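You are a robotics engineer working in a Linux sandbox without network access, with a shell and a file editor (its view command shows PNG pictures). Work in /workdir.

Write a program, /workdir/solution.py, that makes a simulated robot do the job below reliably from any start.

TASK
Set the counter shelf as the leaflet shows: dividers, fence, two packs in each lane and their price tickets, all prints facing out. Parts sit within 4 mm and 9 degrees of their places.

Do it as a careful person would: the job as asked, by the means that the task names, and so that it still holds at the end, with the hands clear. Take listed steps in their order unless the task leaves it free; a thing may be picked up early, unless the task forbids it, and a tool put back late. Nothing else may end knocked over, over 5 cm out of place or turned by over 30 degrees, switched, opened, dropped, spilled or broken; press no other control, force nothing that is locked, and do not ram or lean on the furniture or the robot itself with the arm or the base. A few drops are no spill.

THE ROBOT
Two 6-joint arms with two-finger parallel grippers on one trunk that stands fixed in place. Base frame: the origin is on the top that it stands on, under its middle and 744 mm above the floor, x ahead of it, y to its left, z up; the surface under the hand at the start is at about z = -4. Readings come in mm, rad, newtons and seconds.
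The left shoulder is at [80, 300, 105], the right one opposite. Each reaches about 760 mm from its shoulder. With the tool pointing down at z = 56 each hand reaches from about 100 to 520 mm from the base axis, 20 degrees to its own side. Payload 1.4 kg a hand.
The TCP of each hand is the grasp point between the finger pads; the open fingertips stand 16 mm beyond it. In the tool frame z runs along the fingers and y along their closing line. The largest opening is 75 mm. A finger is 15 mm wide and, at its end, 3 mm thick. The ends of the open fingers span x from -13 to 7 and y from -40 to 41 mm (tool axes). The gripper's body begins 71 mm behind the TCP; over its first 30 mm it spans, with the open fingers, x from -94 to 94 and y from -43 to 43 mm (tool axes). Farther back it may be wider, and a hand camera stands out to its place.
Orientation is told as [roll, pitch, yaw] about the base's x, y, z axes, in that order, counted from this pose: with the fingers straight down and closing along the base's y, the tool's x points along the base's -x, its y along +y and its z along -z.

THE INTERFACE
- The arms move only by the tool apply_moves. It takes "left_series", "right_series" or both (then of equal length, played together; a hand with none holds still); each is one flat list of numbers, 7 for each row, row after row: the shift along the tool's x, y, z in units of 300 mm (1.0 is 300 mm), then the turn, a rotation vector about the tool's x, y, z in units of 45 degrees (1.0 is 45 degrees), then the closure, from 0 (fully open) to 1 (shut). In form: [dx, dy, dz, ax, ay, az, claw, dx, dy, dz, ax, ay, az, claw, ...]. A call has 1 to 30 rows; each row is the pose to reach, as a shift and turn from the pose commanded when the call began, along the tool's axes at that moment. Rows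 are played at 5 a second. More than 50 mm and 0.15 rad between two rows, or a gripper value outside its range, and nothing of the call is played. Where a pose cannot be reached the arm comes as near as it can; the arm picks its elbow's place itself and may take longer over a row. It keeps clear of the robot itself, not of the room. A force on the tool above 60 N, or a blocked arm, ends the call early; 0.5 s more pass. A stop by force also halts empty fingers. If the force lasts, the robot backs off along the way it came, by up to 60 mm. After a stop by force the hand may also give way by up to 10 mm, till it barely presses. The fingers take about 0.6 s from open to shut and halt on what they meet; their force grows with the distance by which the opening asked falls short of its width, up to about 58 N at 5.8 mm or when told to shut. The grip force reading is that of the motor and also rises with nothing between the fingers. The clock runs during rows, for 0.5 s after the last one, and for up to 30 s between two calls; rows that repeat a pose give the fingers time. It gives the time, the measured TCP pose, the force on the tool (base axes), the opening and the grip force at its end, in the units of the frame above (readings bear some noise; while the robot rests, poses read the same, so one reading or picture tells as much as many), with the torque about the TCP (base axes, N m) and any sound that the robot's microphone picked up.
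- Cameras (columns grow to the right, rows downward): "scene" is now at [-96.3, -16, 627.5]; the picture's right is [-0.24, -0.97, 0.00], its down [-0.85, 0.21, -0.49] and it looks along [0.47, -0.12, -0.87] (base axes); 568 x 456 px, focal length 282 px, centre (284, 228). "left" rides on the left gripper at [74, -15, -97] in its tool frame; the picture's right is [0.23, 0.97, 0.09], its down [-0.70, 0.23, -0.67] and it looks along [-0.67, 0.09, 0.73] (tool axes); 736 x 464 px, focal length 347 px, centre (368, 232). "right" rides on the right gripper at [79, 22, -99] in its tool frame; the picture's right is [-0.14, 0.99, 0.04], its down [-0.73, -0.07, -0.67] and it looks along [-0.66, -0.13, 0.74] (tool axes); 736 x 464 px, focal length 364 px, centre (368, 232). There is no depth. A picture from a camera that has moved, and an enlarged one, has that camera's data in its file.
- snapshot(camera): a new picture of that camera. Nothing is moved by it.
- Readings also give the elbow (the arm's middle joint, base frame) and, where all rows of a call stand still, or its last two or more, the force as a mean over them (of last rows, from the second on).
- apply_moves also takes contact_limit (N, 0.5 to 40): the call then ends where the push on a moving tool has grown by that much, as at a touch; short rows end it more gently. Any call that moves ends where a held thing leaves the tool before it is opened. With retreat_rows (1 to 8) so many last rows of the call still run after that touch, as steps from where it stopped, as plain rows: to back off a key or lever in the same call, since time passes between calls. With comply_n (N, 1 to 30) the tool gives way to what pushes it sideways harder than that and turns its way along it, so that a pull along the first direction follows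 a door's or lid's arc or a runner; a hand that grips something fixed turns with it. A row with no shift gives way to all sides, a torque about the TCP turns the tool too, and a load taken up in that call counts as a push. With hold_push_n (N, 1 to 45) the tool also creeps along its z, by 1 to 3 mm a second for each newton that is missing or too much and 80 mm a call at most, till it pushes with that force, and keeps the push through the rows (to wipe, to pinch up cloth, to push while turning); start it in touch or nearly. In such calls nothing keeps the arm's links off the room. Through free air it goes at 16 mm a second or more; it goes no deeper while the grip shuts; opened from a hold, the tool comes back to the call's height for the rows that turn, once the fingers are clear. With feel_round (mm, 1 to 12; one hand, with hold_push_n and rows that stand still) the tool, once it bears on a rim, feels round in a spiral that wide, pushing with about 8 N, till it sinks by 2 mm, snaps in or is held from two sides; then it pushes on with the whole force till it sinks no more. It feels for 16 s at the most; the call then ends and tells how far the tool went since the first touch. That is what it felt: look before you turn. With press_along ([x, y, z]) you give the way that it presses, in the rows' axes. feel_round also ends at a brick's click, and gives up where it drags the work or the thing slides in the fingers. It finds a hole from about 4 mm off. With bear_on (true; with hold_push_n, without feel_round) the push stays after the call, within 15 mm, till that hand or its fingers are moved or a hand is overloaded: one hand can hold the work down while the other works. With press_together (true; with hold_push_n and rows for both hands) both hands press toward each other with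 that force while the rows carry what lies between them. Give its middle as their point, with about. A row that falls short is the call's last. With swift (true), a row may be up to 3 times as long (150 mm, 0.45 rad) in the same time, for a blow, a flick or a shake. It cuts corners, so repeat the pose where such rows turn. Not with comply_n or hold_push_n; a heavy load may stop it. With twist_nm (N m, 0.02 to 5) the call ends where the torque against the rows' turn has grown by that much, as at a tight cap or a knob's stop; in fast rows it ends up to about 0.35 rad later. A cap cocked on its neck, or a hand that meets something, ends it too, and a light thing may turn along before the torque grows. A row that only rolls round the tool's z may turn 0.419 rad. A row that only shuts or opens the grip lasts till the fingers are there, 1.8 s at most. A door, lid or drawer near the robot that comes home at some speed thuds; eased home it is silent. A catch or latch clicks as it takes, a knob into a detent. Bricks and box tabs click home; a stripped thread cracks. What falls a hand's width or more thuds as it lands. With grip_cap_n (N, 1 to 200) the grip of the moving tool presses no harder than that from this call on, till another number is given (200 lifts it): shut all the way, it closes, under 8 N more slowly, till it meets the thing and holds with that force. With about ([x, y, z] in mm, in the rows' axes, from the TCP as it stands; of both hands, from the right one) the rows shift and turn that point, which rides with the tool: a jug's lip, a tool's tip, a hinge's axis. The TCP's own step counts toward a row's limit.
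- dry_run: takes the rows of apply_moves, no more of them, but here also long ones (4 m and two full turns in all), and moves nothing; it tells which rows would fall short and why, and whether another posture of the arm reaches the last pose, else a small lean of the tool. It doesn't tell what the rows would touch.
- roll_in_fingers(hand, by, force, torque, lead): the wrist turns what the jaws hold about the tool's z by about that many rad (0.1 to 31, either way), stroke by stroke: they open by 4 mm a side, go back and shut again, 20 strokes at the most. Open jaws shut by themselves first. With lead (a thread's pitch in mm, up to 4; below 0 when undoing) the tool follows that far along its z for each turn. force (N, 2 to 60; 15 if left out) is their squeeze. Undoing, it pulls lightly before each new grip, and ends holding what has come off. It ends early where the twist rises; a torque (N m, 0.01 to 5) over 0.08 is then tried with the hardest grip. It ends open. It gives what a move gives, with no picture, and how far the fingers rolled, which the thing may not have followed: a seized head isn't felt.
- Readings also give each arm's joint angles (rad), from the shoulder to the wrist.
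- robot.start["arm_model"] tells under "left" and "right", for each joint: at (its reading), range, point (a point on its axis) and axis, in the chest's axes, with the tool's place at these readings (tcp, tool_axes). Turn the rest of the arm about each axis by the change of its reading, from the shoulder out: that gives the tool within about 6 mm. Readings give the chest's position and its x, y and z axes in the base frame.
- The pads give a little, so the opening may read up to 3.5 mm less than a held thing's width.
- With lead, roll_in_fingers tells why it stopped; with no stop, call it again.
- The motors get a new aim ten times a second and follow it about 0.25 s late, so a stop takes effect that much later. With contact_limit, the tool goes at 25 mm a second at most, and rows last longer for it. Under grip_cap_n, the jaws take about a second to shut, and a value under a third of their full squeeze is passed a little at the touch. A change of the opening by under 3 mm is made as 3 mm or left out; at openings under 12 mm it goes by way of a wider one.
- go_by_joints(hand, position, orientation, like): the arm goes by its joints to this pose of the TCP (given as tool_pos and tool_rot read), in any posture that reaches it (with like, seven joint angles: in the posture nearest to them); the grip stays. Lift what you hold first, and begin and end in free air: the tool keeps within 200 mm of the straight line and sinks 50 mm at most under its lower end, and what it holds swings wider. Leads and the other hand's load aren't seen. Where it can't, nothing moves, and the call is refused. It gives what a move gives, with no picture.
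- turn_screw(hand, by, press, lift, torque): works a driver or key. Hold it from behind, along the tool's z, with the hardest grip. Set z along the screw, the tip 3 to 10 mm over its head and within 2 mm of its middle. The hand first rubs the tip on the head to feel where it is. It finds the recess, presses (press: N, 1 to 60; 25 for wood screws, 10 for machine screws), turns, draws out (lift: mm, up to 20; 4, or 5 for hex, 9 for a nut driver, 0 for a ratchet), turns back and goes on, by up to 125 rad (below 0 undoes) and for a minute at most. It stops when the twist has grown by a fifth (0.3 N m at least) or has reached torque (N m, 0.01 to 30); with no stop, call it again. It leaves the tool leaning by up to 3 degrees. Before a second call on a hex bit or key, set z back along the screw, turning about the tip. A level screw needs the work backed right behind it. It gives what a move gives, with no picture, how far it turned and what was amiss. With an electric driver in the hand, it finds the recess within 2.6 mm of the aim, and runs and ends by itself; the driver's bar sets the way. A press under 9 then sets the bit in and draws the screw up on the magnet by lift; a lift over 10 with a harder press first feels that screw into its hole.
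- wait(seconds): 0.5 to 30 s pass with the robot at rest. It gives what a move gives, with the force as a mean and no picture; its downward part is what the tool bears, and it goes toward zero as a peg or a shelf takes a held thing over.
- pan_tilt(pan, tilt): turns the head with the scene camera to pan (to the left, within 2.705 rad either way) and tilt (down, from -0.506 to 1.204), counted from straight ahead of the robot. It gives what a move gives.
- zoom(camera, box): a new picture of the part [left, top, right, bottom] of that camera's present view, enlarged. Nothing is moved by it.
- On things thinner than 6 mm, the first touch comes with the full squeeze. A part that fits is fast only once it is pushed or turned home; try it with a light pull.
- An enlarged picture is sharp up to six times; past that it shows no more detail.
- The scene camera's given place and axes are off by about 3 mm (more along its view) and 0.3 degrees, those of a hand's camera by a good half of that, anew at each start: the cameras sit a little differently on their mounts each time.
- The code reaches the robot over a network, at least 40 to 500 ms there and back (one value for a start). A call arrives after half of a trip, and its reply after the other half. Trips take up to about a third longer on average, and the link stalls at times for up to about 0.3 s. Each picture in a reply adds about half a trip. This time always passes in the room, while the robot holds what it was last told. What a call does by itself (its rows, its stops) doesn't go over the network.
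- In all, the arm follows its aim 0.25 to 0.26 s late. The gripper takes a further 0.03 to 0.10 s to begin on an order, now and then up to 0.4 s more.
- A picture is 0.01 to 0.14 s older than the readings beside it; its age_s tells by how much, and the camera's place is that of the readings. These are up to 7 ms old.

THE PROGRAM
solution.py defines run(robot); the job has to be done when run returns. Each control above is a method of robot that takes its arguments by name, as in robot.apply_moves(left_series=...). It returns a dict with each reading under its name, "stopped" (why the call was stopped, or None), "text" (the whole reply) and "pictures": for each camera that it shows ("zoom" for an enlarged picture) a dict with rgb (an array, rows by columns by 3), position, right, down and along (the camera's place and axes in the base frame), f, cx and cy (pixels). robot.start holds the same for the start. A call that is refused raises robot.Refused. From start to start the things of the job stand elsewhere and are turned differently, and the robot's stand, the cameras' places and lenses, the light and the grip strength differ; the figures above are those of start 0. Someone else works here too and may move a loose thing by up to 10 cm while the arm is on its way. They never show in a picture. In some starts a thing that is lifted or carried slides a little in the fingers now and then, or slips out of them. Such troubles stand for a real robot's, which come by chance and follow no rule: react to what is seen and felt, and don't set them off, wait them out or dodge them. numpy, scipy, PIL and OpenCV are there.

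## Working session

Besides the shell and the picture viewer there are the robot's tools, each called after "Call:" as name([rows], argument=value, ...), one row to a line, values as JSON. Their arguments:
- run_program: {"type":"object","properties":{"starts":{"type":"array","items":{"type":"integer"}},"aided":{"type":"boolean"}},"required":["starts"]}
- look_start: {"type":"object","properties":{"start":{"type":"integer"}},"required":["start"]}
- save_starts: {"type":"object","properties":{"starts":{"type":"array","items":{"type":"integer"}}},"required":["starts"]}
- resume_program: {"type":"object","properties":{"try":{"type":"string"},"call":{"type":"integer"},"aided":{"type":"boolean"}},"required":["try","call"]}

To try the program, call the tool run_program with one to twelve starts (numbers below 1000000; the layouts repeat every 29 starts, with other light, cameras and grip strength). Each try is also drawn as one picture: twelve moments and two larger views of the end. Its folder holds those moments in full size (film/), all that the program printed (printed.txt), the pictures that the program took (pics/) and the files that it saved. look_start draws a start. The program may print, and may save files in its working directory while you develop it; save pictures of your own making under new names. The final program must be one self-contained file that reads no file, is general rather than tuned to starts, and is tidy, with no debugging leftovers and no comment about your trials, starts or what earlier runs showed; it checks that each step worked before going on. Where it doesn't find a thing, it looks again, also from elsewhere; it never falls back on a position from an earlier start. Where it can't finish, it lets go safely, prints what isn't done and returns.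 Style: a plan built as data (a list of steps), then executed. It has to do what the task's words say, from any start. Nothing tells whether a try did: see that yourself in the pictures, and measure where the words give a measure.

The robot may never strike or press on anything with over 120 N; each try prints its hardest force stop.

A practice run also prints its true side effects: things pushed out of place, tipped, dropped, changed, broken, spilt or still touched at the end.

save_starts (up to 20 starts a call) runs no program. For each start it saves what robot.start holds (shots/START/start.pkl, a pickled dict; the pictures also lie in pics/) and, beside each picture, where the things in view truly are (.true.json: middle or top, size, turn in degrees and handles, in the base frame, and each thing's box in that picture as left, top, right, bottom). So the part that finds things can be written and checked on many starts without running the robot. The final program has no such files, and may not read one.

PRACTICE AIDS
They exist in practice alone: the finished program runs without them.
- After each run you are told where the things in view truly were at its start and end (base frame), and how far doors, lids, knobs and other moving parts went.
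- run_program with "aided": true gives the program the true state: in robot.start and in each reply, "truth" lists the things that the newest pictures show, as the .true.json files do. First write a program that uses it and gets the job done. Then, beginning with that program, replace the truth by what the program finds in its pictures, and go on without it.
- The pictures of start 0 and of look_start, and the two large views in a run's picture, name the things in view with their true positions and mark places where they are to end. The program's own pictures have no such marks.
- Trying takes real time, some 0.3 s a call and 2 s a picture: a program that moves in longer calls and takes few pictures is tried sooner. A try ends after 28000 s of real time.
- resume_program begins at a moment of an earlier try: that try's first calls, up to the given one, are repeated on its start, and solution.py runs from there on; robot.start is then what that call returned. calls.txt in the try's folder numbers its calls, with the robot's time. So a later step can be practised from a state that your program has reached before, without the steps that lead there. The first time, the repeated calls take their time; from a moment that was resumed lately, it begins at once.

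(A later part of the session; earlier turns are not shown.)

```bash
cd /workdir && ls && cat src/00_head.py src/10_kin.py src/20_shapes.py
```

```text
dev
exp
pics
runs
shots
solution.py
src
start0
v
import math
import time

import cv2
import numpy as np
from scipy import ndimage
from scipy.spatial import ConvexHull
from scipy.spatial.transform import Rotation
# ---------------------------------------------------------------------------
# Poses and arm kinematics
# ---------------------------------------------------------------------------
# A pose is a 4 x 4 matrix in mm. A posture is (azimuth, shoulder, elbow, wrist
# pitch, wrist yaw, roll), counted the same way for both arms.

HANDS = ("left", "right")
ARM_BASE = {"left": np.array([60.0, 300.0, 105.0]), "right": np.array([60.0, -300.0, 105.0])}
SHOULDER_OUT, UPPER_ARM, FOREARM, FOREARM_BEND, WRIST_LINK = 20.0, 264.03, 252.24, 0.2402, 74.0
WRIST_TO_TCP = np.array([44.0, 0.0, 166.3])
Q_LOW = np.array([-2.583, -1.536, 0.035, -1.536, -1.536, -2.059])
Q_HIGH = np.array([2.583, 2.059, 3.054, 1.536, 1.536, 2.059])
TOOL_DOWN = np.diag([-1.0, 1.0, -1.0])
UP = np.array([0.0, 0.0, 1.0])


def rot_x(a):
    c, s = math.cos(a), math.sin(a)
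    return np.array([[1, 0, 0], [0, c, -s], [0, s, c]])


def rot_y(a):
    c, s = math.cos(a), math.sin(a)
    return np.array([[c, 0, s], [0, 1, 0], [-s, 0, c]])


def rot_z(a):
    c, s = math.cos(a), math.sin(a)
    return np.array([[c, -s, 0], [s, c, 0], [0, 0, 1]])


def rot_of(vector):
    return cv2.Rodrigues(np.asarray(vector, float))[0]


def vector_of(rotation):
    return Rotation.from_matrix(rotation).as_rotvec()


def pose(position=(0, 0, 0), rotation=np.eye(3)):
    out = np.eye(4)
    out[:3, :3], out[:3, 3] = rotation, position
    return out


def inverse(p):
    return pose(-p[:3, :3].T @ p[:3, 3], p[:3, :3].T)


def apply(p, points):
    return np.asarray(points, float) @ p[:3, :3].T + p[:3, 3]


def shifted(p, shift):
    return pose(p[:3, 3] + shift, p[:3, :3])


def between(a, b, share):
    turn = vector_of(a[:3, :3].T @ b[:3, :3])
    return pose(a[:3, 3] + share * (b[:3, 3] - a[:3, 3]), a[:3, :3] @ rot_of(share * turn))


def gap(a, b):
    """Distance and angle between two poses."""
    return (float(np.linalg.norm(a[:3, 3] - b[:3, 3])),
            float(np.linalg.norm(vector_of(a[:3, :3].T @ b[:3, :3]))))


def wrap(angle):
    return (angle + math.pi) % (2 * math.pi) - math.pi


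def unit(vector):
    return vector / np.maximum(np.linalg.norm(vector, axis=-1, keepdims=True), 1e-9)


def yaw_of(p):
    return math.atan2(p[1, 0], p[0, 0])


def chain(hand, q):
    """A point on each joint's axis, the axes, and the tool's pose."""
    plane = rot_z(q[0])
    out, side = plane[:, 0], plane[:, 1]

    def link(length, angle):
        return length * (out * math.sin(angle) + UP * math.cos(angle))

    pitch = q[1] + q[2] + q[3]
    shoulder = ARM_BASE[hand] + SHOULDER_OUT * out
    elbow = shoulder + link(UPPER_ARM, q[1])
    wrist = elbow + link(FOREARM, q[1] + q[2] - FOREARM_BEND)
    hub = wrist + link(WRIST_LINK, pitch)
    mount = plane @ rot_y(pitch - math.pi) @ rot_x(q[4])
    axes = mount @ rot_z(q[5]) @ TOOL_DOWN
    return (np.array([ARM_BASE[hand], shoulder, elbow, wrist, hub, hub]),
            np.array([UP, side, side, side, mount[:, 0], mount[:, 2]]),
            pose(hub + axes @ WRIST_TO_TCP, axes))


def forward(hand, q):
    return chain(hand, q)[2]


def jacobian(hand, q):
    """Shift of the TCP and turn of the tool (base axes) for each joint."""
    points, axes, tool = chain(hand, q)
    return np.vstack([np.cross(axes, tool[:3, 3] - points).T, axes.T])


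def posture(hand, tool, margin=0.0):
    """The posture that gives this tool pose, or None where a joint can't take it."""
    axes = tool[:3, :3]
    hub = tool[:3, 3] - axes @ WRIST_TO_TCP - ARM_BASE[hand]
    azimuth = math.atan2(hub[1], hub[0])
    local = rot_z(-azimuth) @ axes @ TOOL_DOWN
    wrist_yaw = -math.asin(max(-1.0, min(1.0, local[1, 2])))
    pitch = math.pi + math.atan2(local[0, 2], local[2, 2])
    roll = math.atan2(local[1, 0], local[1, 1])
    out = math.hypot(hub[0], hub[1]) - SHOULDER_OUT - WRIST_LINK * math.sin(pitch)
    up = hub[2] - WRIST_LINK * math.cos(pitch)
    cosine = (out * out + up * up - UPPER_ARM ** 2 - FOREARM ** 2) / (2 * UPPER_ARM * FOREARM)
    if abs(cosine) > 0.985:
        return None
    bend = math.acos(cosine)
    shoulder = math.atan2(out, up) - math.atan2(FOREARM * math.sin(bend), UPPER_ARM + FOREARM * cosine)
    elbow = bend + FOREARM_BEND
    q = np.array([azimuth, shoulder, elbow, wrap(pitch - shoulder - elbow), wrist_yaw, roll])
    return q if np.all(q >= Q_LOW + margin) and np.all(q <= Q_HIGH - margin) else None
# ---------------------------------------------------------------------------
# Shapes
# ---------------------------------------------------------------------------


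class Solid:
    """A convex body, kept as its corners and its face planes."""

    def __init__(self, corners, planes=None):
        self.corners = np.asarray(corners, float)
        if planes is None:
            planes = np.unique(np.round(ConvexHull(self.corners).equations, 5), axis=0)
        self.planes = planes

    def placed(self, at, scale=1.0):
        normals = self.planes[:, :3] @ at[:3, :3].T
        offsets = self.planes[:, 3] * scale - normals @ at[:3, 3]
        return Solid(apply(at, self.corners * scale), np.column_stack([normals, offsets]))

    def grown(self, by):
        return Solid(self.corners, self.planes - [0, 0, 0, by])

    def hides(self, eye, points):
        """Whether the line of sight from the eye to each point passes through the body."""
        start = self.planes[:, :3] @ eye + self.planes[:, 3]
        rate = (points - eye) @ self.planes[:, :3].T
        rate[np.abs(rate) < 1e-9] = 1e-9
        meet = -start / rate
        enter = np.where(rate < 0, meet, 0.0).max(axis=1)
        leave = np.where(rate > 0, meet, 1.0).min(axis=1)
        return enter < np.minimum(leave, 1.0)


def box(x, y, z):
    corners = [(a, b, c) for a in x for b in y for c in z]
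    low, high = np.min(corners, axis=0), np.max(corners, axis=0)
    return Solid(corners, np.vstack([np.column_stack([np.eye(3), -high]), np.column_stack([-np.eye(3), low])]))


class Shape:
    """Solids, and points along the edges that show in a picture.

    Each edge point has the edge's direction, the direction in which the picture is
    brighter (zero if unknown), and the normal of a face that must be in sight (or zero).
    """

    def __init__(self, spacing):
        self.spacing = spacing
        self.solids = []
        self.rows = np.zeros((0, 13))

    def edge(self, a, b, bright=(0, 0, 0), facing=(0, 0, 0), within=-1):
        a, b = np.array(a, float), np.array(b, float)
        count = max(2, round(np.linalg.norm(b - a) / self.spacing))
        shares = (np.arange(count)[:, None] + 0.5) / count
        rest = np.tile([*unit(b - a), *bright, *facing, within], (count, 1))
        self.rows = np.vstack([self.rows, np.hstack([a + shares * (b - a), rest])])

    def bodies(self, at, scale):
        return [solid.placed(at, scale) for solid in self.solids]

    def edges_in_sight(self, view, at, scale, blockers=(), border=3):
        """Points, directions and bright sides of the edges that this view shows."""
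        rows = self.rows
        eye = apply(inverse(at), view.eye) / scale
        keep = np.einsum("ij,ij->i", rows[:, 9:12], unit(eye - rows[:, :3])) >= 0.15 * rows[:, 9:12].any(axis=1)
        keep &= view.shows(apply(at, rows[:, :3] * scale), border)
        rows = rows[keep]
        for number, solid in enumerate(self.solids):
            rows = rows[(rows[:, 12] == number) | ~solid.grown(-0.05).hides(eye, rows[:, :3])]
        for solid in (*view.blockers, *blockers):
            rows = rows[~solid.hides(view.eye, apply(at, rows[:, :3] * scale))]
        return apply(at, rows[:, :3] * scale), rows[:, 3:6] @ at[:3, :3].T, rows[:, 6:9] @ at[:3, :3].T
```

```bash
cd /workdir && cat src/30_vision.py exp/base.py exp/e4.py dev/mk.sh dev/lib.py dev/ld.py dev/tr.py dev/shelfp.py
```

```text
# ---------------------------------------------------------------------------
# Pictures, and fitting shapes to their edges
# ---------------------------------------------------------------------------

DIRECTIONS = 12


class View:
    """A picture with its camera."""

    def __init__(self, picture, correction=np.eye(4), blockers=()):
        axes = np.column_stack([picture["right"], picture["down"], picture["along"]])
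        self.at = correction @ pose(picture["position"], Rotation.from_matrix(axes).as_matrix())
        self.rgb = np.ascontiguousarray(picture["rgb"], dtype=np.float32)
        self.f = float(picture["f"])
        self.centre = np.array([picture["cx"], picture["cy"]]) - 0.5
        self.size = np.array(self.rgb.shape[1::-1])
        self.blockers = list(blockers)
        self.maps = {}

    @property
    def eye(self):
        return self.at[:3, 3]

    def local(self, points):
        return (points - self.eye) @ self.at[:3, :3]

    def pixels(self, points):
        local = self.local(np.asarray(points, float))
        return self.centre + self.f * local[..., :2] / np.maximum(local[..., 2:], 1.0)

    def shows(self, points, border=0):
        pixels = self.pixels(points)
        inside = np.all((pixels >= border) & (pixels <= self.size - 1 - border), axis=-1)
        return inside & (self.local(points)[..., 2] > 20)

    def flow(self, points):
        """How each point's pixel changes as the point moves: N x 2 x 3."""
        local = self.local(points)
        axes = self.at[:3, :3].T
        slope = (local[:, :2] / local[:, 2:])[:, :, None]
        return (axes[None, :2] - slope * axes[2]) * (self.f / local[:, 2])[:, None, None]

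    def rays(self, pixels):
        flat = (np.asarray(pixels, float) - self.centre) / self.f
        return np.concatenate([flat, np.ones_like(flat[..., :1])], axis=-1) @ self.at[:3, :3].T

    def at_height(self, pixels, z):
        rays = self.rays(pixels)
        return self.eye + rays * (z - self.eye[2]) / rays[..., 2:]

    def sample(self, pixels, image=None):
        """The picture's values at a 2-d array of pixel places."""
        return cv2.remap(self.rgb if image is None else image, pixels.astype(np.float32), None,
                         cv2.INTER_LINEAR, borderMode=cv2.BORDER_REPLICATE)

    def edge_maps(self, reach):
        """For each edge direction, how near (0 to 1) each pixel is to an edge that runs so."""
        if "distance" not in self.maps:
            smooth = np.log(cv2.GaussianBlur(self.rgb, (0, 0), 1.0) + 25)
            dx, dy = cv2.Sobel(smooth, cv2.CV_32F, 1, 0), cv2.Sobel(smooth, cv2.CV_32F, 0, 1)
            xx, yy, xy = (dx * dx).mean(axis=2), (dy * dy).mean(axis=2), (dx * dy).mean(axis=2)
            angle = 0.5 * np.arctan2(2 * xy, xx - yy)
            strength = np.sqrt(xx + yy) * 1000
            floor = max(60.0, 2.2 * float(np.median(strength)))
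            thin = cv2.Canny((strength * np.cos(angle)).astype(np.int16), (strength * np.sin(angle)).astype(np.int16),
                             floor, 1.5 * floor, L2gradient=True) > 0
            self.maps["distance"] = np.stack([
                cv2.distanceTransform(
                    (~(thin & (np.cos(2 * (angle - k * math.pi / DIRECTIONS)) > 0.8))).astype(np.uint8),
                    cv2.DIST_L2, 3) for k in range(DIRECTIONS)])
        return self.maps["distance"]

    def nearness(self, pixels, tangents, reach):
        """How near (0 to 1) each pixel is to an edge along its tangent; 0 outside the picture."""
        distance = self.edge_maps(reach)
        kind = np.rint(np.arctan2(tangents[..., 0], -tangents[..., 1]) * DIRECTIONS / math.pi).astype(int)
        index = np.rint(pixels).astype(int)
        column, row = np.clip(index[..., 0], 0, self.size[0] - 1), np.clip(index[..., 1], 0, self.size[1] - 1)
        near = np.maximum(0.0, 1 - (distance[kind % DIRECTIONS, row, column] / reach) ** 2)
        return near * (column == index[..., 0]) * (row == index[..., 1])

    def edge_offsets(self, points, directions, bright, reach):
        """Across each edge point: the normal, and the offset and clarity of the nearest clear edge."""
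        flow = self.flow(points)
        tangents = unit(np.einsum("nij,nj->ni", flow, directions))
        normals = tangents[:, ::-1] * [1, -1]
        side = np.sign(np.einsum("ni,nij,nj->n", normals, flow, bright))
        steps = np.arange(-2 * math.ceil(reach) - 4, 2 * math.ceil(reach) + 5) / 2
        line = self.pixels(points)[:, None] + normals[:, None] * steps[:, None]
        profile = sum(self.sample(line + tangents[:, None] * along) for along in (-2, -1, 0, 1, 2)) / 5
        slope = ndimage.gaussian_filter1d(profile, 1.4, axis=1, order=1, mode="nearest") * 2
        slope /= profile.mean(axis=(1, 2), keepdims=True) + 25
        strength = np.where(side[:, None] == 0, np.sqrt((slope ** 2).mean(axis=2)),
                            slope.mean(axis=2) * side[:, None])
        middle, before, after = strength[:, 3:-3], strength[:, 2:-4], strength[:, 4:-2]
        peak = (middle > before) & (middle >= after) & (middle > 0.008)
        merit = peak * middle / (np.abs(middle) + 0.03) * np.exp(-(steps[3:-3] / reach) ** 2)
        rows, best = np.arange(len(points)), merit.argmax(axis=1)
        a, b, c = before[rows, best], middle[rows, best], after[rows, best]
        offsets = steps[3:-3][best] + 0.25 * (a - c) / np.minimum(a - 2 * b + c, -1e-9)
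        found = merit[rows, best] > 0
        clarity = found * b * b / (b * b + 0.018 ** 2)
        return np.einsum("ni,nij->nj", normals, flow), offsets * found, clarity


def freedom(shift=(0, 0, 0), turn=(0, 0, 0), size=0.0, axes=np.eye(3)):
    """The expected errors of a pose, as columns of (shift, turn, growth)."""
    columns = np.zeros((7, 7))
    columns[:3, :3], columns[3:6, 3:6], columns[6, 6] = axes * shift, axes * turn, size
    return columns[:, columns.any(axis=0)]


def point_motion(points, pivot):
    """How points move with a shift, a turn and a growth about the pivot: N x 3 x 7."""
    arm = points - pivot
    out = np.zeros((len(points), 3, 7))
    out[:, :, :3] = np.eye(3)
    out[:, :, 3:6] = np.cross(np.eye(3), arm[:, None]).transpose(0, 2, 1)
    out[:, :, 6] = arm
    return out


class Fit:
    """The pose of a shape that best explains the edges in some views.

    It may differ from the guess by a mix of the columns of `loose`, about `pivot`.
    """

    def __init__(self, views, shape, guess, scale, loose, pivot=None, blockers=()):
        self.views, self.shape, self.blockers = views, shape, blockers
        self.guess, self.guessed_scale, self.loose = guess, scale, loose
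        self.pivot = guess[:3, 3] if pivot is None else pivot
        self.mix = np.zeros(loose.shape[1])
        self.information = np.zeros((7, 7))
        self.support = self.seen = 0.0

    @property
    def change(self):
        return self.loose @ self.mix

    @property
    def scale(self):
        return self.guessed_scale * (1 + self.change[6])

    @property
    def at(self):
        change = self.change
        turn = rot_of(change[3:6])
        arm = (1 + change[6]) * turn @ (self.guess[:3, 3] - self.pivot)
        return pose(self.pivot + change[:3] + arm, turn @ self.guess[:3, :3])

    def edges(self, view):
        return self.shape.edges_in_sight(view, self.at, self.scale, self.blockers)

    def refine(self, reaches=(4, 3, 2, 2)):
        for reach in reaches:
            slopes, offsets, clarity = [np.zeros((0, 7))], [[]], [[]]
            for view in self.views:
                points, directions, bright = self.edges(view)
                if len(points):
                    across, offset, clear = view.edge_offsets(points, directions, bright, reach)
                    slopes.append(np.einsum("ni,nij->nj", across, point_motion(points, self.pivot + self.change[:3])))
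                    offsets.append(offset)
                    clarity.append(clear)
            slopes, offsets, clarity = np.vstack(slopes), np.concatenate(offsets), np.concatenate(clarity)
            rates, step = slopes @ self.loose, np.zeros_like(self.mix)
            trust = 1 / (0.3 + 0.004 * len(offsets))
            for width in (0.6 * reach, 0.4 * reach, 0.3 * reach):
                weights = trust * clarity / (1 + ((offsets - rates @ step) / width) ** 2) ** 2
                step = np.linalg.solve(rates.T @ (rates * weights[:, None]) + np.eye(len(step)),
                                       rates.T @ (weights * offsets) - self.mix)
            self.mix = self.mix + step
            self.information = slopes.T @ (slopes * weights[:, None])
            self.seen = len(offsets)
            self.support = float(np.sum(clarity * np.exp(-((offsets - rates @ step) / 1.2) ** 2))) / max(self.seen, 12)
        return self

    def search(self, tries=1500, rivals=3):
        """Find the pose from far off: breed random mixes on the edge maps, and refine the best."""
        random = np.random.default_rng(0)
        parts = []
        for view in self.views:
            points, directions, _ = self.edges(view)
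            some = random.permutation(len(points))[:240 // len(self.views)]
            if len(some):
                flow = view.flow(points[some])
                parts.append((view, view.pixels(points[some]), np.einsum("nij,nj->ni", flow, directions[some]),
                              (flow @ point_motion(points[some], self.pivot) @ self.loose).reshape(2 * len(some), -1)))
        if not parts:
            return self
        rates = np.vstack([part[3] for part in parts])
        gains, ways = np.linalg.eigh(rates.T @ rates * 2 / len(rates))
        gains = np.sqrt(np.maximum(gains, 1e-9))
        mixes = random.normal(size=(tries, len(gains))) * 1.2
        mixes[0] = 0
        reach = max(4.0, 0.35 * gains.max())
        while True:
            merit = sum(view.nearness(pixels + (mixes @ rate.T).reshape(len(mixes), -1, 2), tangents, reach).sum(axis=1)
                        for view, pixels, tangents, rate in parts) * 2 / len(rates)
            mixes = mixes[np.argsort(0.002 * (mixes ** 2).sum(axis=1) - merit)]
            done = reach <= 2.5
            mixes = mixes[apart(mixes @ ways * gains, 3.0 if done else 0.6 * reach, rivals if done else 16)]
            if done:
                break
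            brood = random.normal(size=(tries // 32, *mixes.shape)) * np.minimum(0.35 * reach / gains, 0.6) @ ways.T
            mixes = np.vstack([mixes, *(mixes + brood)])
            reach = max(2.5, 0.7 * reach)
        start, results = self.mix, []
        for mix in mixes:
            self.mix = start + mix
            self.refine((3, 2))
            results.append((self.support - 0.002 * self.mix @ self.mix, self.mix))
        self.mix = max(results, key=lambda result: result[0])[1]
        return self.refine((2, 2))


def apart(points, distance, count):
    """The numbers of the first points that keep this distance from those before them."""
    left, chosen = np.arange(len(points)), []
    while len(left) and len(chosen) < count:
        chosen.append(left[0])
        left = left[np.linalg.norm(points[left] - points[left[0]], axis=1) > distance]
    return chosen
import pickle
np.set_printoptions(precision=3,suppress=True,linewidth=200)
def read_pose(r,h): return pose(r[h+'_tool_pos'],Rotation.from_euler('xyz',r[h+'_tool_rot']).as_matrix()@TOOL_DOWN)
class X:
    def __init__(s,robot):
        s.robot=robot; s.r=robot.start; s.cmd={h:read_pose(s.r,h) for h in HANDS}; s.claw={h:0. for h in HANDS}; s.log=[]; s.pics=[]
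    def sync(s,h,T):
        s.r=s.robot.go_by_joints(hand=h,position=list(map(float,T[:3,3])),orientation=list(map(float,Rotation.from_matrix(T[:3,:3]@TOOL_DOWN).as_euler('xyz'))))
        s.cmd[h]=T; s.note(h,None)
    def q(s,h): return posture(h,read_pose(s.r,h),-1)
    def qc(s,h): return posture(h,s.cmd[h],-1)
    def note(s,h,tag):
        s.log.append(dict(h=h,tag=tag,qc=s.qc(h),q=s.q(h),r={k:v for k,v in s.r.items() if k not in('pictures','text')}))
        if tag is not None: print(tag,h,'t',s.r['time'],'q',s.q(h),'dq mrad',np.round((s.q(h)-s.qc(h))*1000,1),'dp',np.round(read_pose(s.r,h)[:3,3]-s.cmd[h][:3,3],1),'F',s.r[h+'_force'],s.r[h+'_gripper_width'],s.r['stopped'])
    def play(s,paths,tag='',**kw):
        n=max(len(p) for p in paths.values())
        for i in range(0,n,30):
            args={}
            last={}
            for h,p in paths.items():
                rows=[]
                for k in range(i,min(n,i+30)):
                    T=p[min(k,len(p)-1)]; d=inverse(s.cmd[h])@T
                    rows+=[*(d[:3,3]/300),*(vector_of(d[:3,:3])/(math.pi/4)),s.claw[h]]
                args[h+'_series']=list(map(float,rows)); last[h]=T
            s.r=s.robot.apply_moves(**args,**kw); s.cmd.update(last)
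            if s.r['stopped']: print(s.r['text']);break
        for h in paths: s.note(h,tag)
    def jpath(s,h,q1,q0=None):
        q0=s.qc(h) if q0 is None else q0
        q1=np.array(q1,float)
        n=1
        while True:
            P=[forward(h,q0+(q1-q0)*t) for t in np.linspace(0,1,n+1)]
            g=np.array([gap(a,b) for a,b in zip(P,P[1:])])
            if g[:,0].max()<35 and g[:,1].max()<.13: return P[1:]
            n+=1
    def goq(s,tag='',**t): s.play({h:s.jpath(h,q) for h,q in t.items()},tag)
    def line(s,h,T,step=20,tag='',**kw):
        d,a=gap(s.cmd[h],T); n=int(max(d/step,a/.12))+1
        s.play({h:[between(s.cmd[h],T,(k+1)/n) for k in range(n)]},tag,**kw)
    def snap(s,cam,box=None,tag=''):
        r=s.robot.snapshot(camera=cam) if box is None else s.robot.zoom(camera=cam,box=[float(b) for b in box])
        p=dict(r['pictures'][cam if box is None else 'zoom']); p.update(cam=cam,box=box,tag=tag,truth=r.get('truth'),q={h:s.q(h) for h in HANDS},qc={h:s.qc(h) for h in HANDS},tool={h:read_pose(s.r,h) for h in HANDS},width={h:s.r[h+'_gripper_width'] for h in HANDS},nlog=len(s.log))
        s.pics.append(p); return p
    def zoomat(s,p,pt,z=6,tag=''):
        d=np.array(pt)-p['position']; u=p['cx']+p['f']*(d@p['right'])/(d@p['along']); v=p['cy']+p['f']*(d@p['down'])/(d@p['along'])
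        H,W=p['rgb'].shape[:2]; w,hh=W/z,H/z
        l=np.clip(u-w/2,0,W-w); t=np.clip(v-hh/2,0,H-hh)
        return s.snap(p['cam'],[l,t,l+w,t+hh],tag)
    def save(s):
        pass
        pickle.dump(dict(log=s.log,pics=[{k:v for k,v in p.items() if k!='rgb'} for p in s.pics]),open('data.pkl','wb'))
def run(robot):
    x=X(robot)
    try:
        for h in HANDS:
            q=x.q(h); q[1]-=.12; x.sync(h,forward(h,q))
        x.goq(None,**{h:[x.qc(h)[0],x.qc(h)[1]-.4,1.25,1.3,0,x.qc(h)[5]] for h in HANDS})
        ready=[0,-0.45,1.5,1.2,0,0]
        x.goq(None,left=ready,right=ready)
        park=[0,-1.15,1.35,0.9,0,0]
        for h in HANDS:
            T=forward(h,park)
            x.r=robot.go_by_joints(hand=h,position=list(map(float,T[:3,3])),orientation=list(map(float,Rotation.from_matrix(T[:3,:3]@TOOL_DOWN).as_euler('xyz'))),like=[0,park[1],0,park[2],park[3],math.pi/2,0])
            print(x.r[h+'_joint angles'],x.r['time'])
        p=x.snap('scene')
        for j in range(4):
            for i in range(4): x.snap('scene',[i*142,j*114,i*142+142,j*114+114],'tile')
    finally: x.save()
#!/bin/bash
cd /workdir; cat src/00_head.py src/10_kin.py exp/base.py exp/$1.py > solution.py
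import sys,glob,os; sys.path.insert(0,'/workdir/dev'); os.chdir('/workdir')
from ld import *
for _f in sorted(glob.glob('/workdir/src/*.py')): exec(compile(open(_f).read(),_f,'exec'))
np.set_printoptions(precision=2,suppress=True,linewidth=200)
def draw(view,pts,im=None,col=(255,0,255),k=1):
    if im is None: im=cv2.resize(view.rgb.clip(0,255).astype(np.uint8),None,fx=k,fy=k,interpolation=cv2.INTER_CUBIC)
    for u in (view.pixels(pts)+.5)*k-.5: cv2.circle(im,tuple(np.rint(u*16).astype(int).clip(-1e6,1e6).astype(int)),10,col,-1,cv2.LINE_AA,4)
    return im
def scat(x,y,c=None,w=260,h=200,title=''):
    im=np.full((h,w,3),255,np.uint8); x=np.array(x,float); y=np.array(y,float); cv2.rectangle(im,(0,0),(w-1,h-1),(0,0,0))
    fx=lambda v:int(10+(v-x.min())/(np.ptp(x)+1e-9)*(w-20)); fy=lambda v:int(h-18-(v-y.min())/(np.ptp(y)+1e-9)*(h-36))
    cv2.line(im,(fx(0),0),(fx(0),h),(200,200,200)) if x.min()<0<x.max() else 0; cv2.line(im,(0,fy(0)),(w,fy(0)),(200,200,200)) if y.min()<0<y.max() else 0
    for i in range(len(x)): cv2.circle(im,(fx(x[i]),fy(y[i])),2,(255,0,0) if c is None or c[i]>0 else (0,0,255),-1)
    cv2.putText(im,f'{title} y {y.min():.1f}..{y.max():.1f}',(3,12),0,.4,(0,0,0)); cv2.putText(im,f'x {x.min():.2f}..{x.max():.2f}',(3,h-4),0,.4,(0,0,0)); return im
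import pickle,glob,cv2,numpy as np
def load(D):
    d=pickle.load(open(D+'/data.pkl','rb'))
    fs=[f for f in sorted(glob.glob(D+'/pics/*.png'),key=lambda f:int(f.split('/')[-1].split('_')[0])) if not f.split('/')[-1].startswith('000')]
    assert len(fs)==len(d['pics']),(len(fs),len(d['pics']))
    for p,f in zip(d['pics'],fs): p['file']=f; p['rgb']=cv2.imread(f)[:,:,::-1].copy()
    return d
def mont(ims,out,cols=3,sc=1.,rgb=True):
    h=max(i.shape[0] for i in ims);w=max(i.shape[1] for i in ims)
    ims=[cv2.copyMakeBorder(i,0,h-i.shape[0],0,w-i.shape[1],0) for i in ims]
    ims=[cv2.resize(i,None,fx=sc,fy=sc,interpolation=cv2.INTER_AREA if sc<1 else cv2.INTER_CUBIC) for i in ims]
    while len(ims)%cols: ims.append(ims[0]*0)
    im=np.vstack([np.hstack(ims[i:i+cols]) for i in range(0,len(ims),cols)])
    cv2.imwrite(out,im[:,:,::-1] if rgb and im.ndim==3 else im)
import json,pickle,sys
def truth(s):
    T={}
    for c in ['scene','left','right']:
        for t in json.load(open(f'/workdir/shots/{s}/pics/000_{c}.true.json'))['things']:
            T[(t['name'],tuple(t.get('centre',t.get('top',[]))))]=t
    return list(T.values())
if __name__=='__main__':
  for s in map(int,sys.argv[1:]):
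    T=truth(s)
    print(s,T[0]['size'][0],'; '.join(f"{t['name'].split()[0][:4] if 'div' not in t['name'] else 'div'} {int(t['centre'][0])},{int(t['centre'][1])},{int(t['yaw'])}"+(f" tilt{t['tilt']}" if t['tilt'] else '') for t in T))
from lib import *
P0=dict(hw=140,yf=-67.6,yb=67.6,zb=12,H=125.3,ww=136.5,wy=64,wyb=67.6,band=103,sx0=132.8,sx1=136.5,sy=-18,sz0=42,sz1=75,syb=62,
  cy=-26.7,cx=137.3,cw=6.1,cz=22,cix=135.3,ciw=4.1,clx=133.3,clw=2.3,clz=19.5,ty=-56.7,pitch=66.7,tx=27.2,tw=5.9,tz=20,tix=25.2,tiw=3.9,tlx=23.3,tlw=2.3,tlz=17.5,
  p0=2.2,p1=4.4,py=55.6,pz=40,fy=-10,fz=22)
def shelf(P,sp=3):
    globals().update(P); s=Shape(sp); names=[]
    def e(n,*a,**k):
        m=len(s.rows); s.edge(*a,**k); names.extend([n]*(len(s.rows)-m))
    s.solids+=[box((-hw,hw),(yf,yb),(0,zb)),box((-ww,ww),(wy,wyb),(zb,H))]
    e('bf',(-hw,yf,zb),(hw,yf,zb),bright=(0,1,0),facing=(0,-1,0))
    e('bf0',(-hw,yf,0),(hw,yf,0)); e('bb0',(-hw,yb,0),(hw,yb,0))
    e('bb',(-hw,yb,zb),(hw,yb,zb))
    for y in (wy,wyb): e('top',(-ww,y,H),(ww,y,H)); e('band',(-ww,y,band),(ww,y,band))
    for g in (-1,1):
        e('bs',(g*hw,yf,zb),(g*hw,yb,zb)); e('bs0',(g*hw,yf,0),(g*hw,yb,0))
        for y in (wy,wyb): e('wv',(g*ww,y,sz1),(g*ww,y,H))
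        s.solids.append(Solid([(g*x,y,z) for x in (sx0,sx1) for y,z in ((sy,zb),(sy,sz0),(wy,sz1),(wy,zb))]))
        for x,b in ((sx0,g),(sx1,-g)):
            e('st',(g*x,sy,sz0),(g*x,wy,sz1),bright=(b,0,0)); e('sv',(g*x,sy,cz),(g*x,sy,sz0))
    def slot(n,x,y,a,b,z,ia,ib,la,lb,lz):
        s.solids.append(box((x-a,x+a),(y-b,y+b),(zb,z))); w=len(s.solids)-1
        for g in (-1,1):
            e(n+'o',(x-a,y+g*b,z),(x+a,y+g*b,z),bright=(0,-g,0)); e(n+'oe',(x+g*a,y-b,z),(x+g*a,y+b,z),bright=(-g,0,0))
            e(n+'i',(x-ia,y+g*ib,z),(x+ia,y+g*ib,z),bright=(0,g,0),within=w); e(n+'ie',(x+g*ia,y-ib,z),(x+g*ia,y+ib,z),bright=(g,0,0),within=w)
            e(n+'l',(x-la,y+g*lb,lz),(x+la,y+g*lb,lz),bright=(0,g,1),facing=(0,-g*.8,.6),within=w); e(n+'le',(x+g*la,y-lb,lz),(x+g*la,y+lb,lz),bright=(g,0,1),facing=(-g*.8,0,.6),within=w)
    slot('c',0,cy,cx,cw,cz,cix,ciw,clx,clw,clz)
    for k in range(4): slot('t',(k-1.5)*pitch,ty,tx,tw,tz,tix,tiw,tlx,tlw,tlz)
    for k in (-1,0,1):
        for g in (-1,1):
            a,b=k*pitch+g*p0,k*pitch+g*p1
            s.solids+=[box((a,b),(py,wy),(zb,pz-3))]
            for x in (a,b): e('pv',(x,py,zb+3),(x,py,pz-3))
            e('pt',(b,py,pz),(b,wy,pz)); e('ft',(b,fy-7,fz),(b,fy,fz))
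    s.names=np.array(names); return s
def sh_truth(p):
    t=[t for t in p['truth'] if t['name']=='counter shelf']
    if not t: return None,None
    t=t[0]; return pose([*t['centre'][:2],t['foot_top_z'][0]],rot_z(math.radians(t['yaw']))),t['size'][0]/280
class Mask:
    def __init__(s,view,m): s.v,s.m=view,m
    def hides(s,eye,pts):
        u=np.rint(s.v.pixels(pts)).astype(int); return s.m[u[:,1].clip(0,463),u[:,0].clip(0,735)]
def getviews(D):
    d=load(D); out=[]
    for h in HANDS:
        ps=[p for p in d['pics'] if p['tag']=='cal' and p['cam']==h]
        g=np.stack([p['rgb'].mean(2) for p in ps]); m=np.percentile(g,70,axis=0)<.62*np.median(g[:,:150])
        m=cv2.dilate(m.astype(np.uint8),np.ones((9,9)))>0
        for p in ps:
            v=View(p); v.blockers=[Mask(v,m)]; v.p=p; out.append(v)
    return d,out
if __name__=='__main__':
    S=shelf(P0); res={}
    for D in ('runs/008_start16','runs/008_start1'):
        d,vs=getviews(D); ims=[]
        for v in vs:
            T,k=sh_truth(v.p)
            if T is None: continue
            t=time.time(); f=Fit([v],S,T,k,freedom((6,6,6),(.05,.05,.05)),v.p['tool'][v.p['cam']][:3,3]).search(4000)
            print(v.p['file'][-12:-4],T[:2,3],f.seen,round(f.support,2),f.change[:3].round(0),np.degrees(f.change[3:6]).round(1),round(time.time()-t,1)) if len(ims)%4==0 else 0
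            res[v.p['file']]=(f.at,k,f.support,f.seen)
            ims.append(draw(v,f.edges(v)[0]))
        mont(ims[::12],'v/a.png' if D[-2:]=='16' else 'v/b.png',3,.8)
    pickle.dump(res,open('dev/fit0.pkl','wb'))
```

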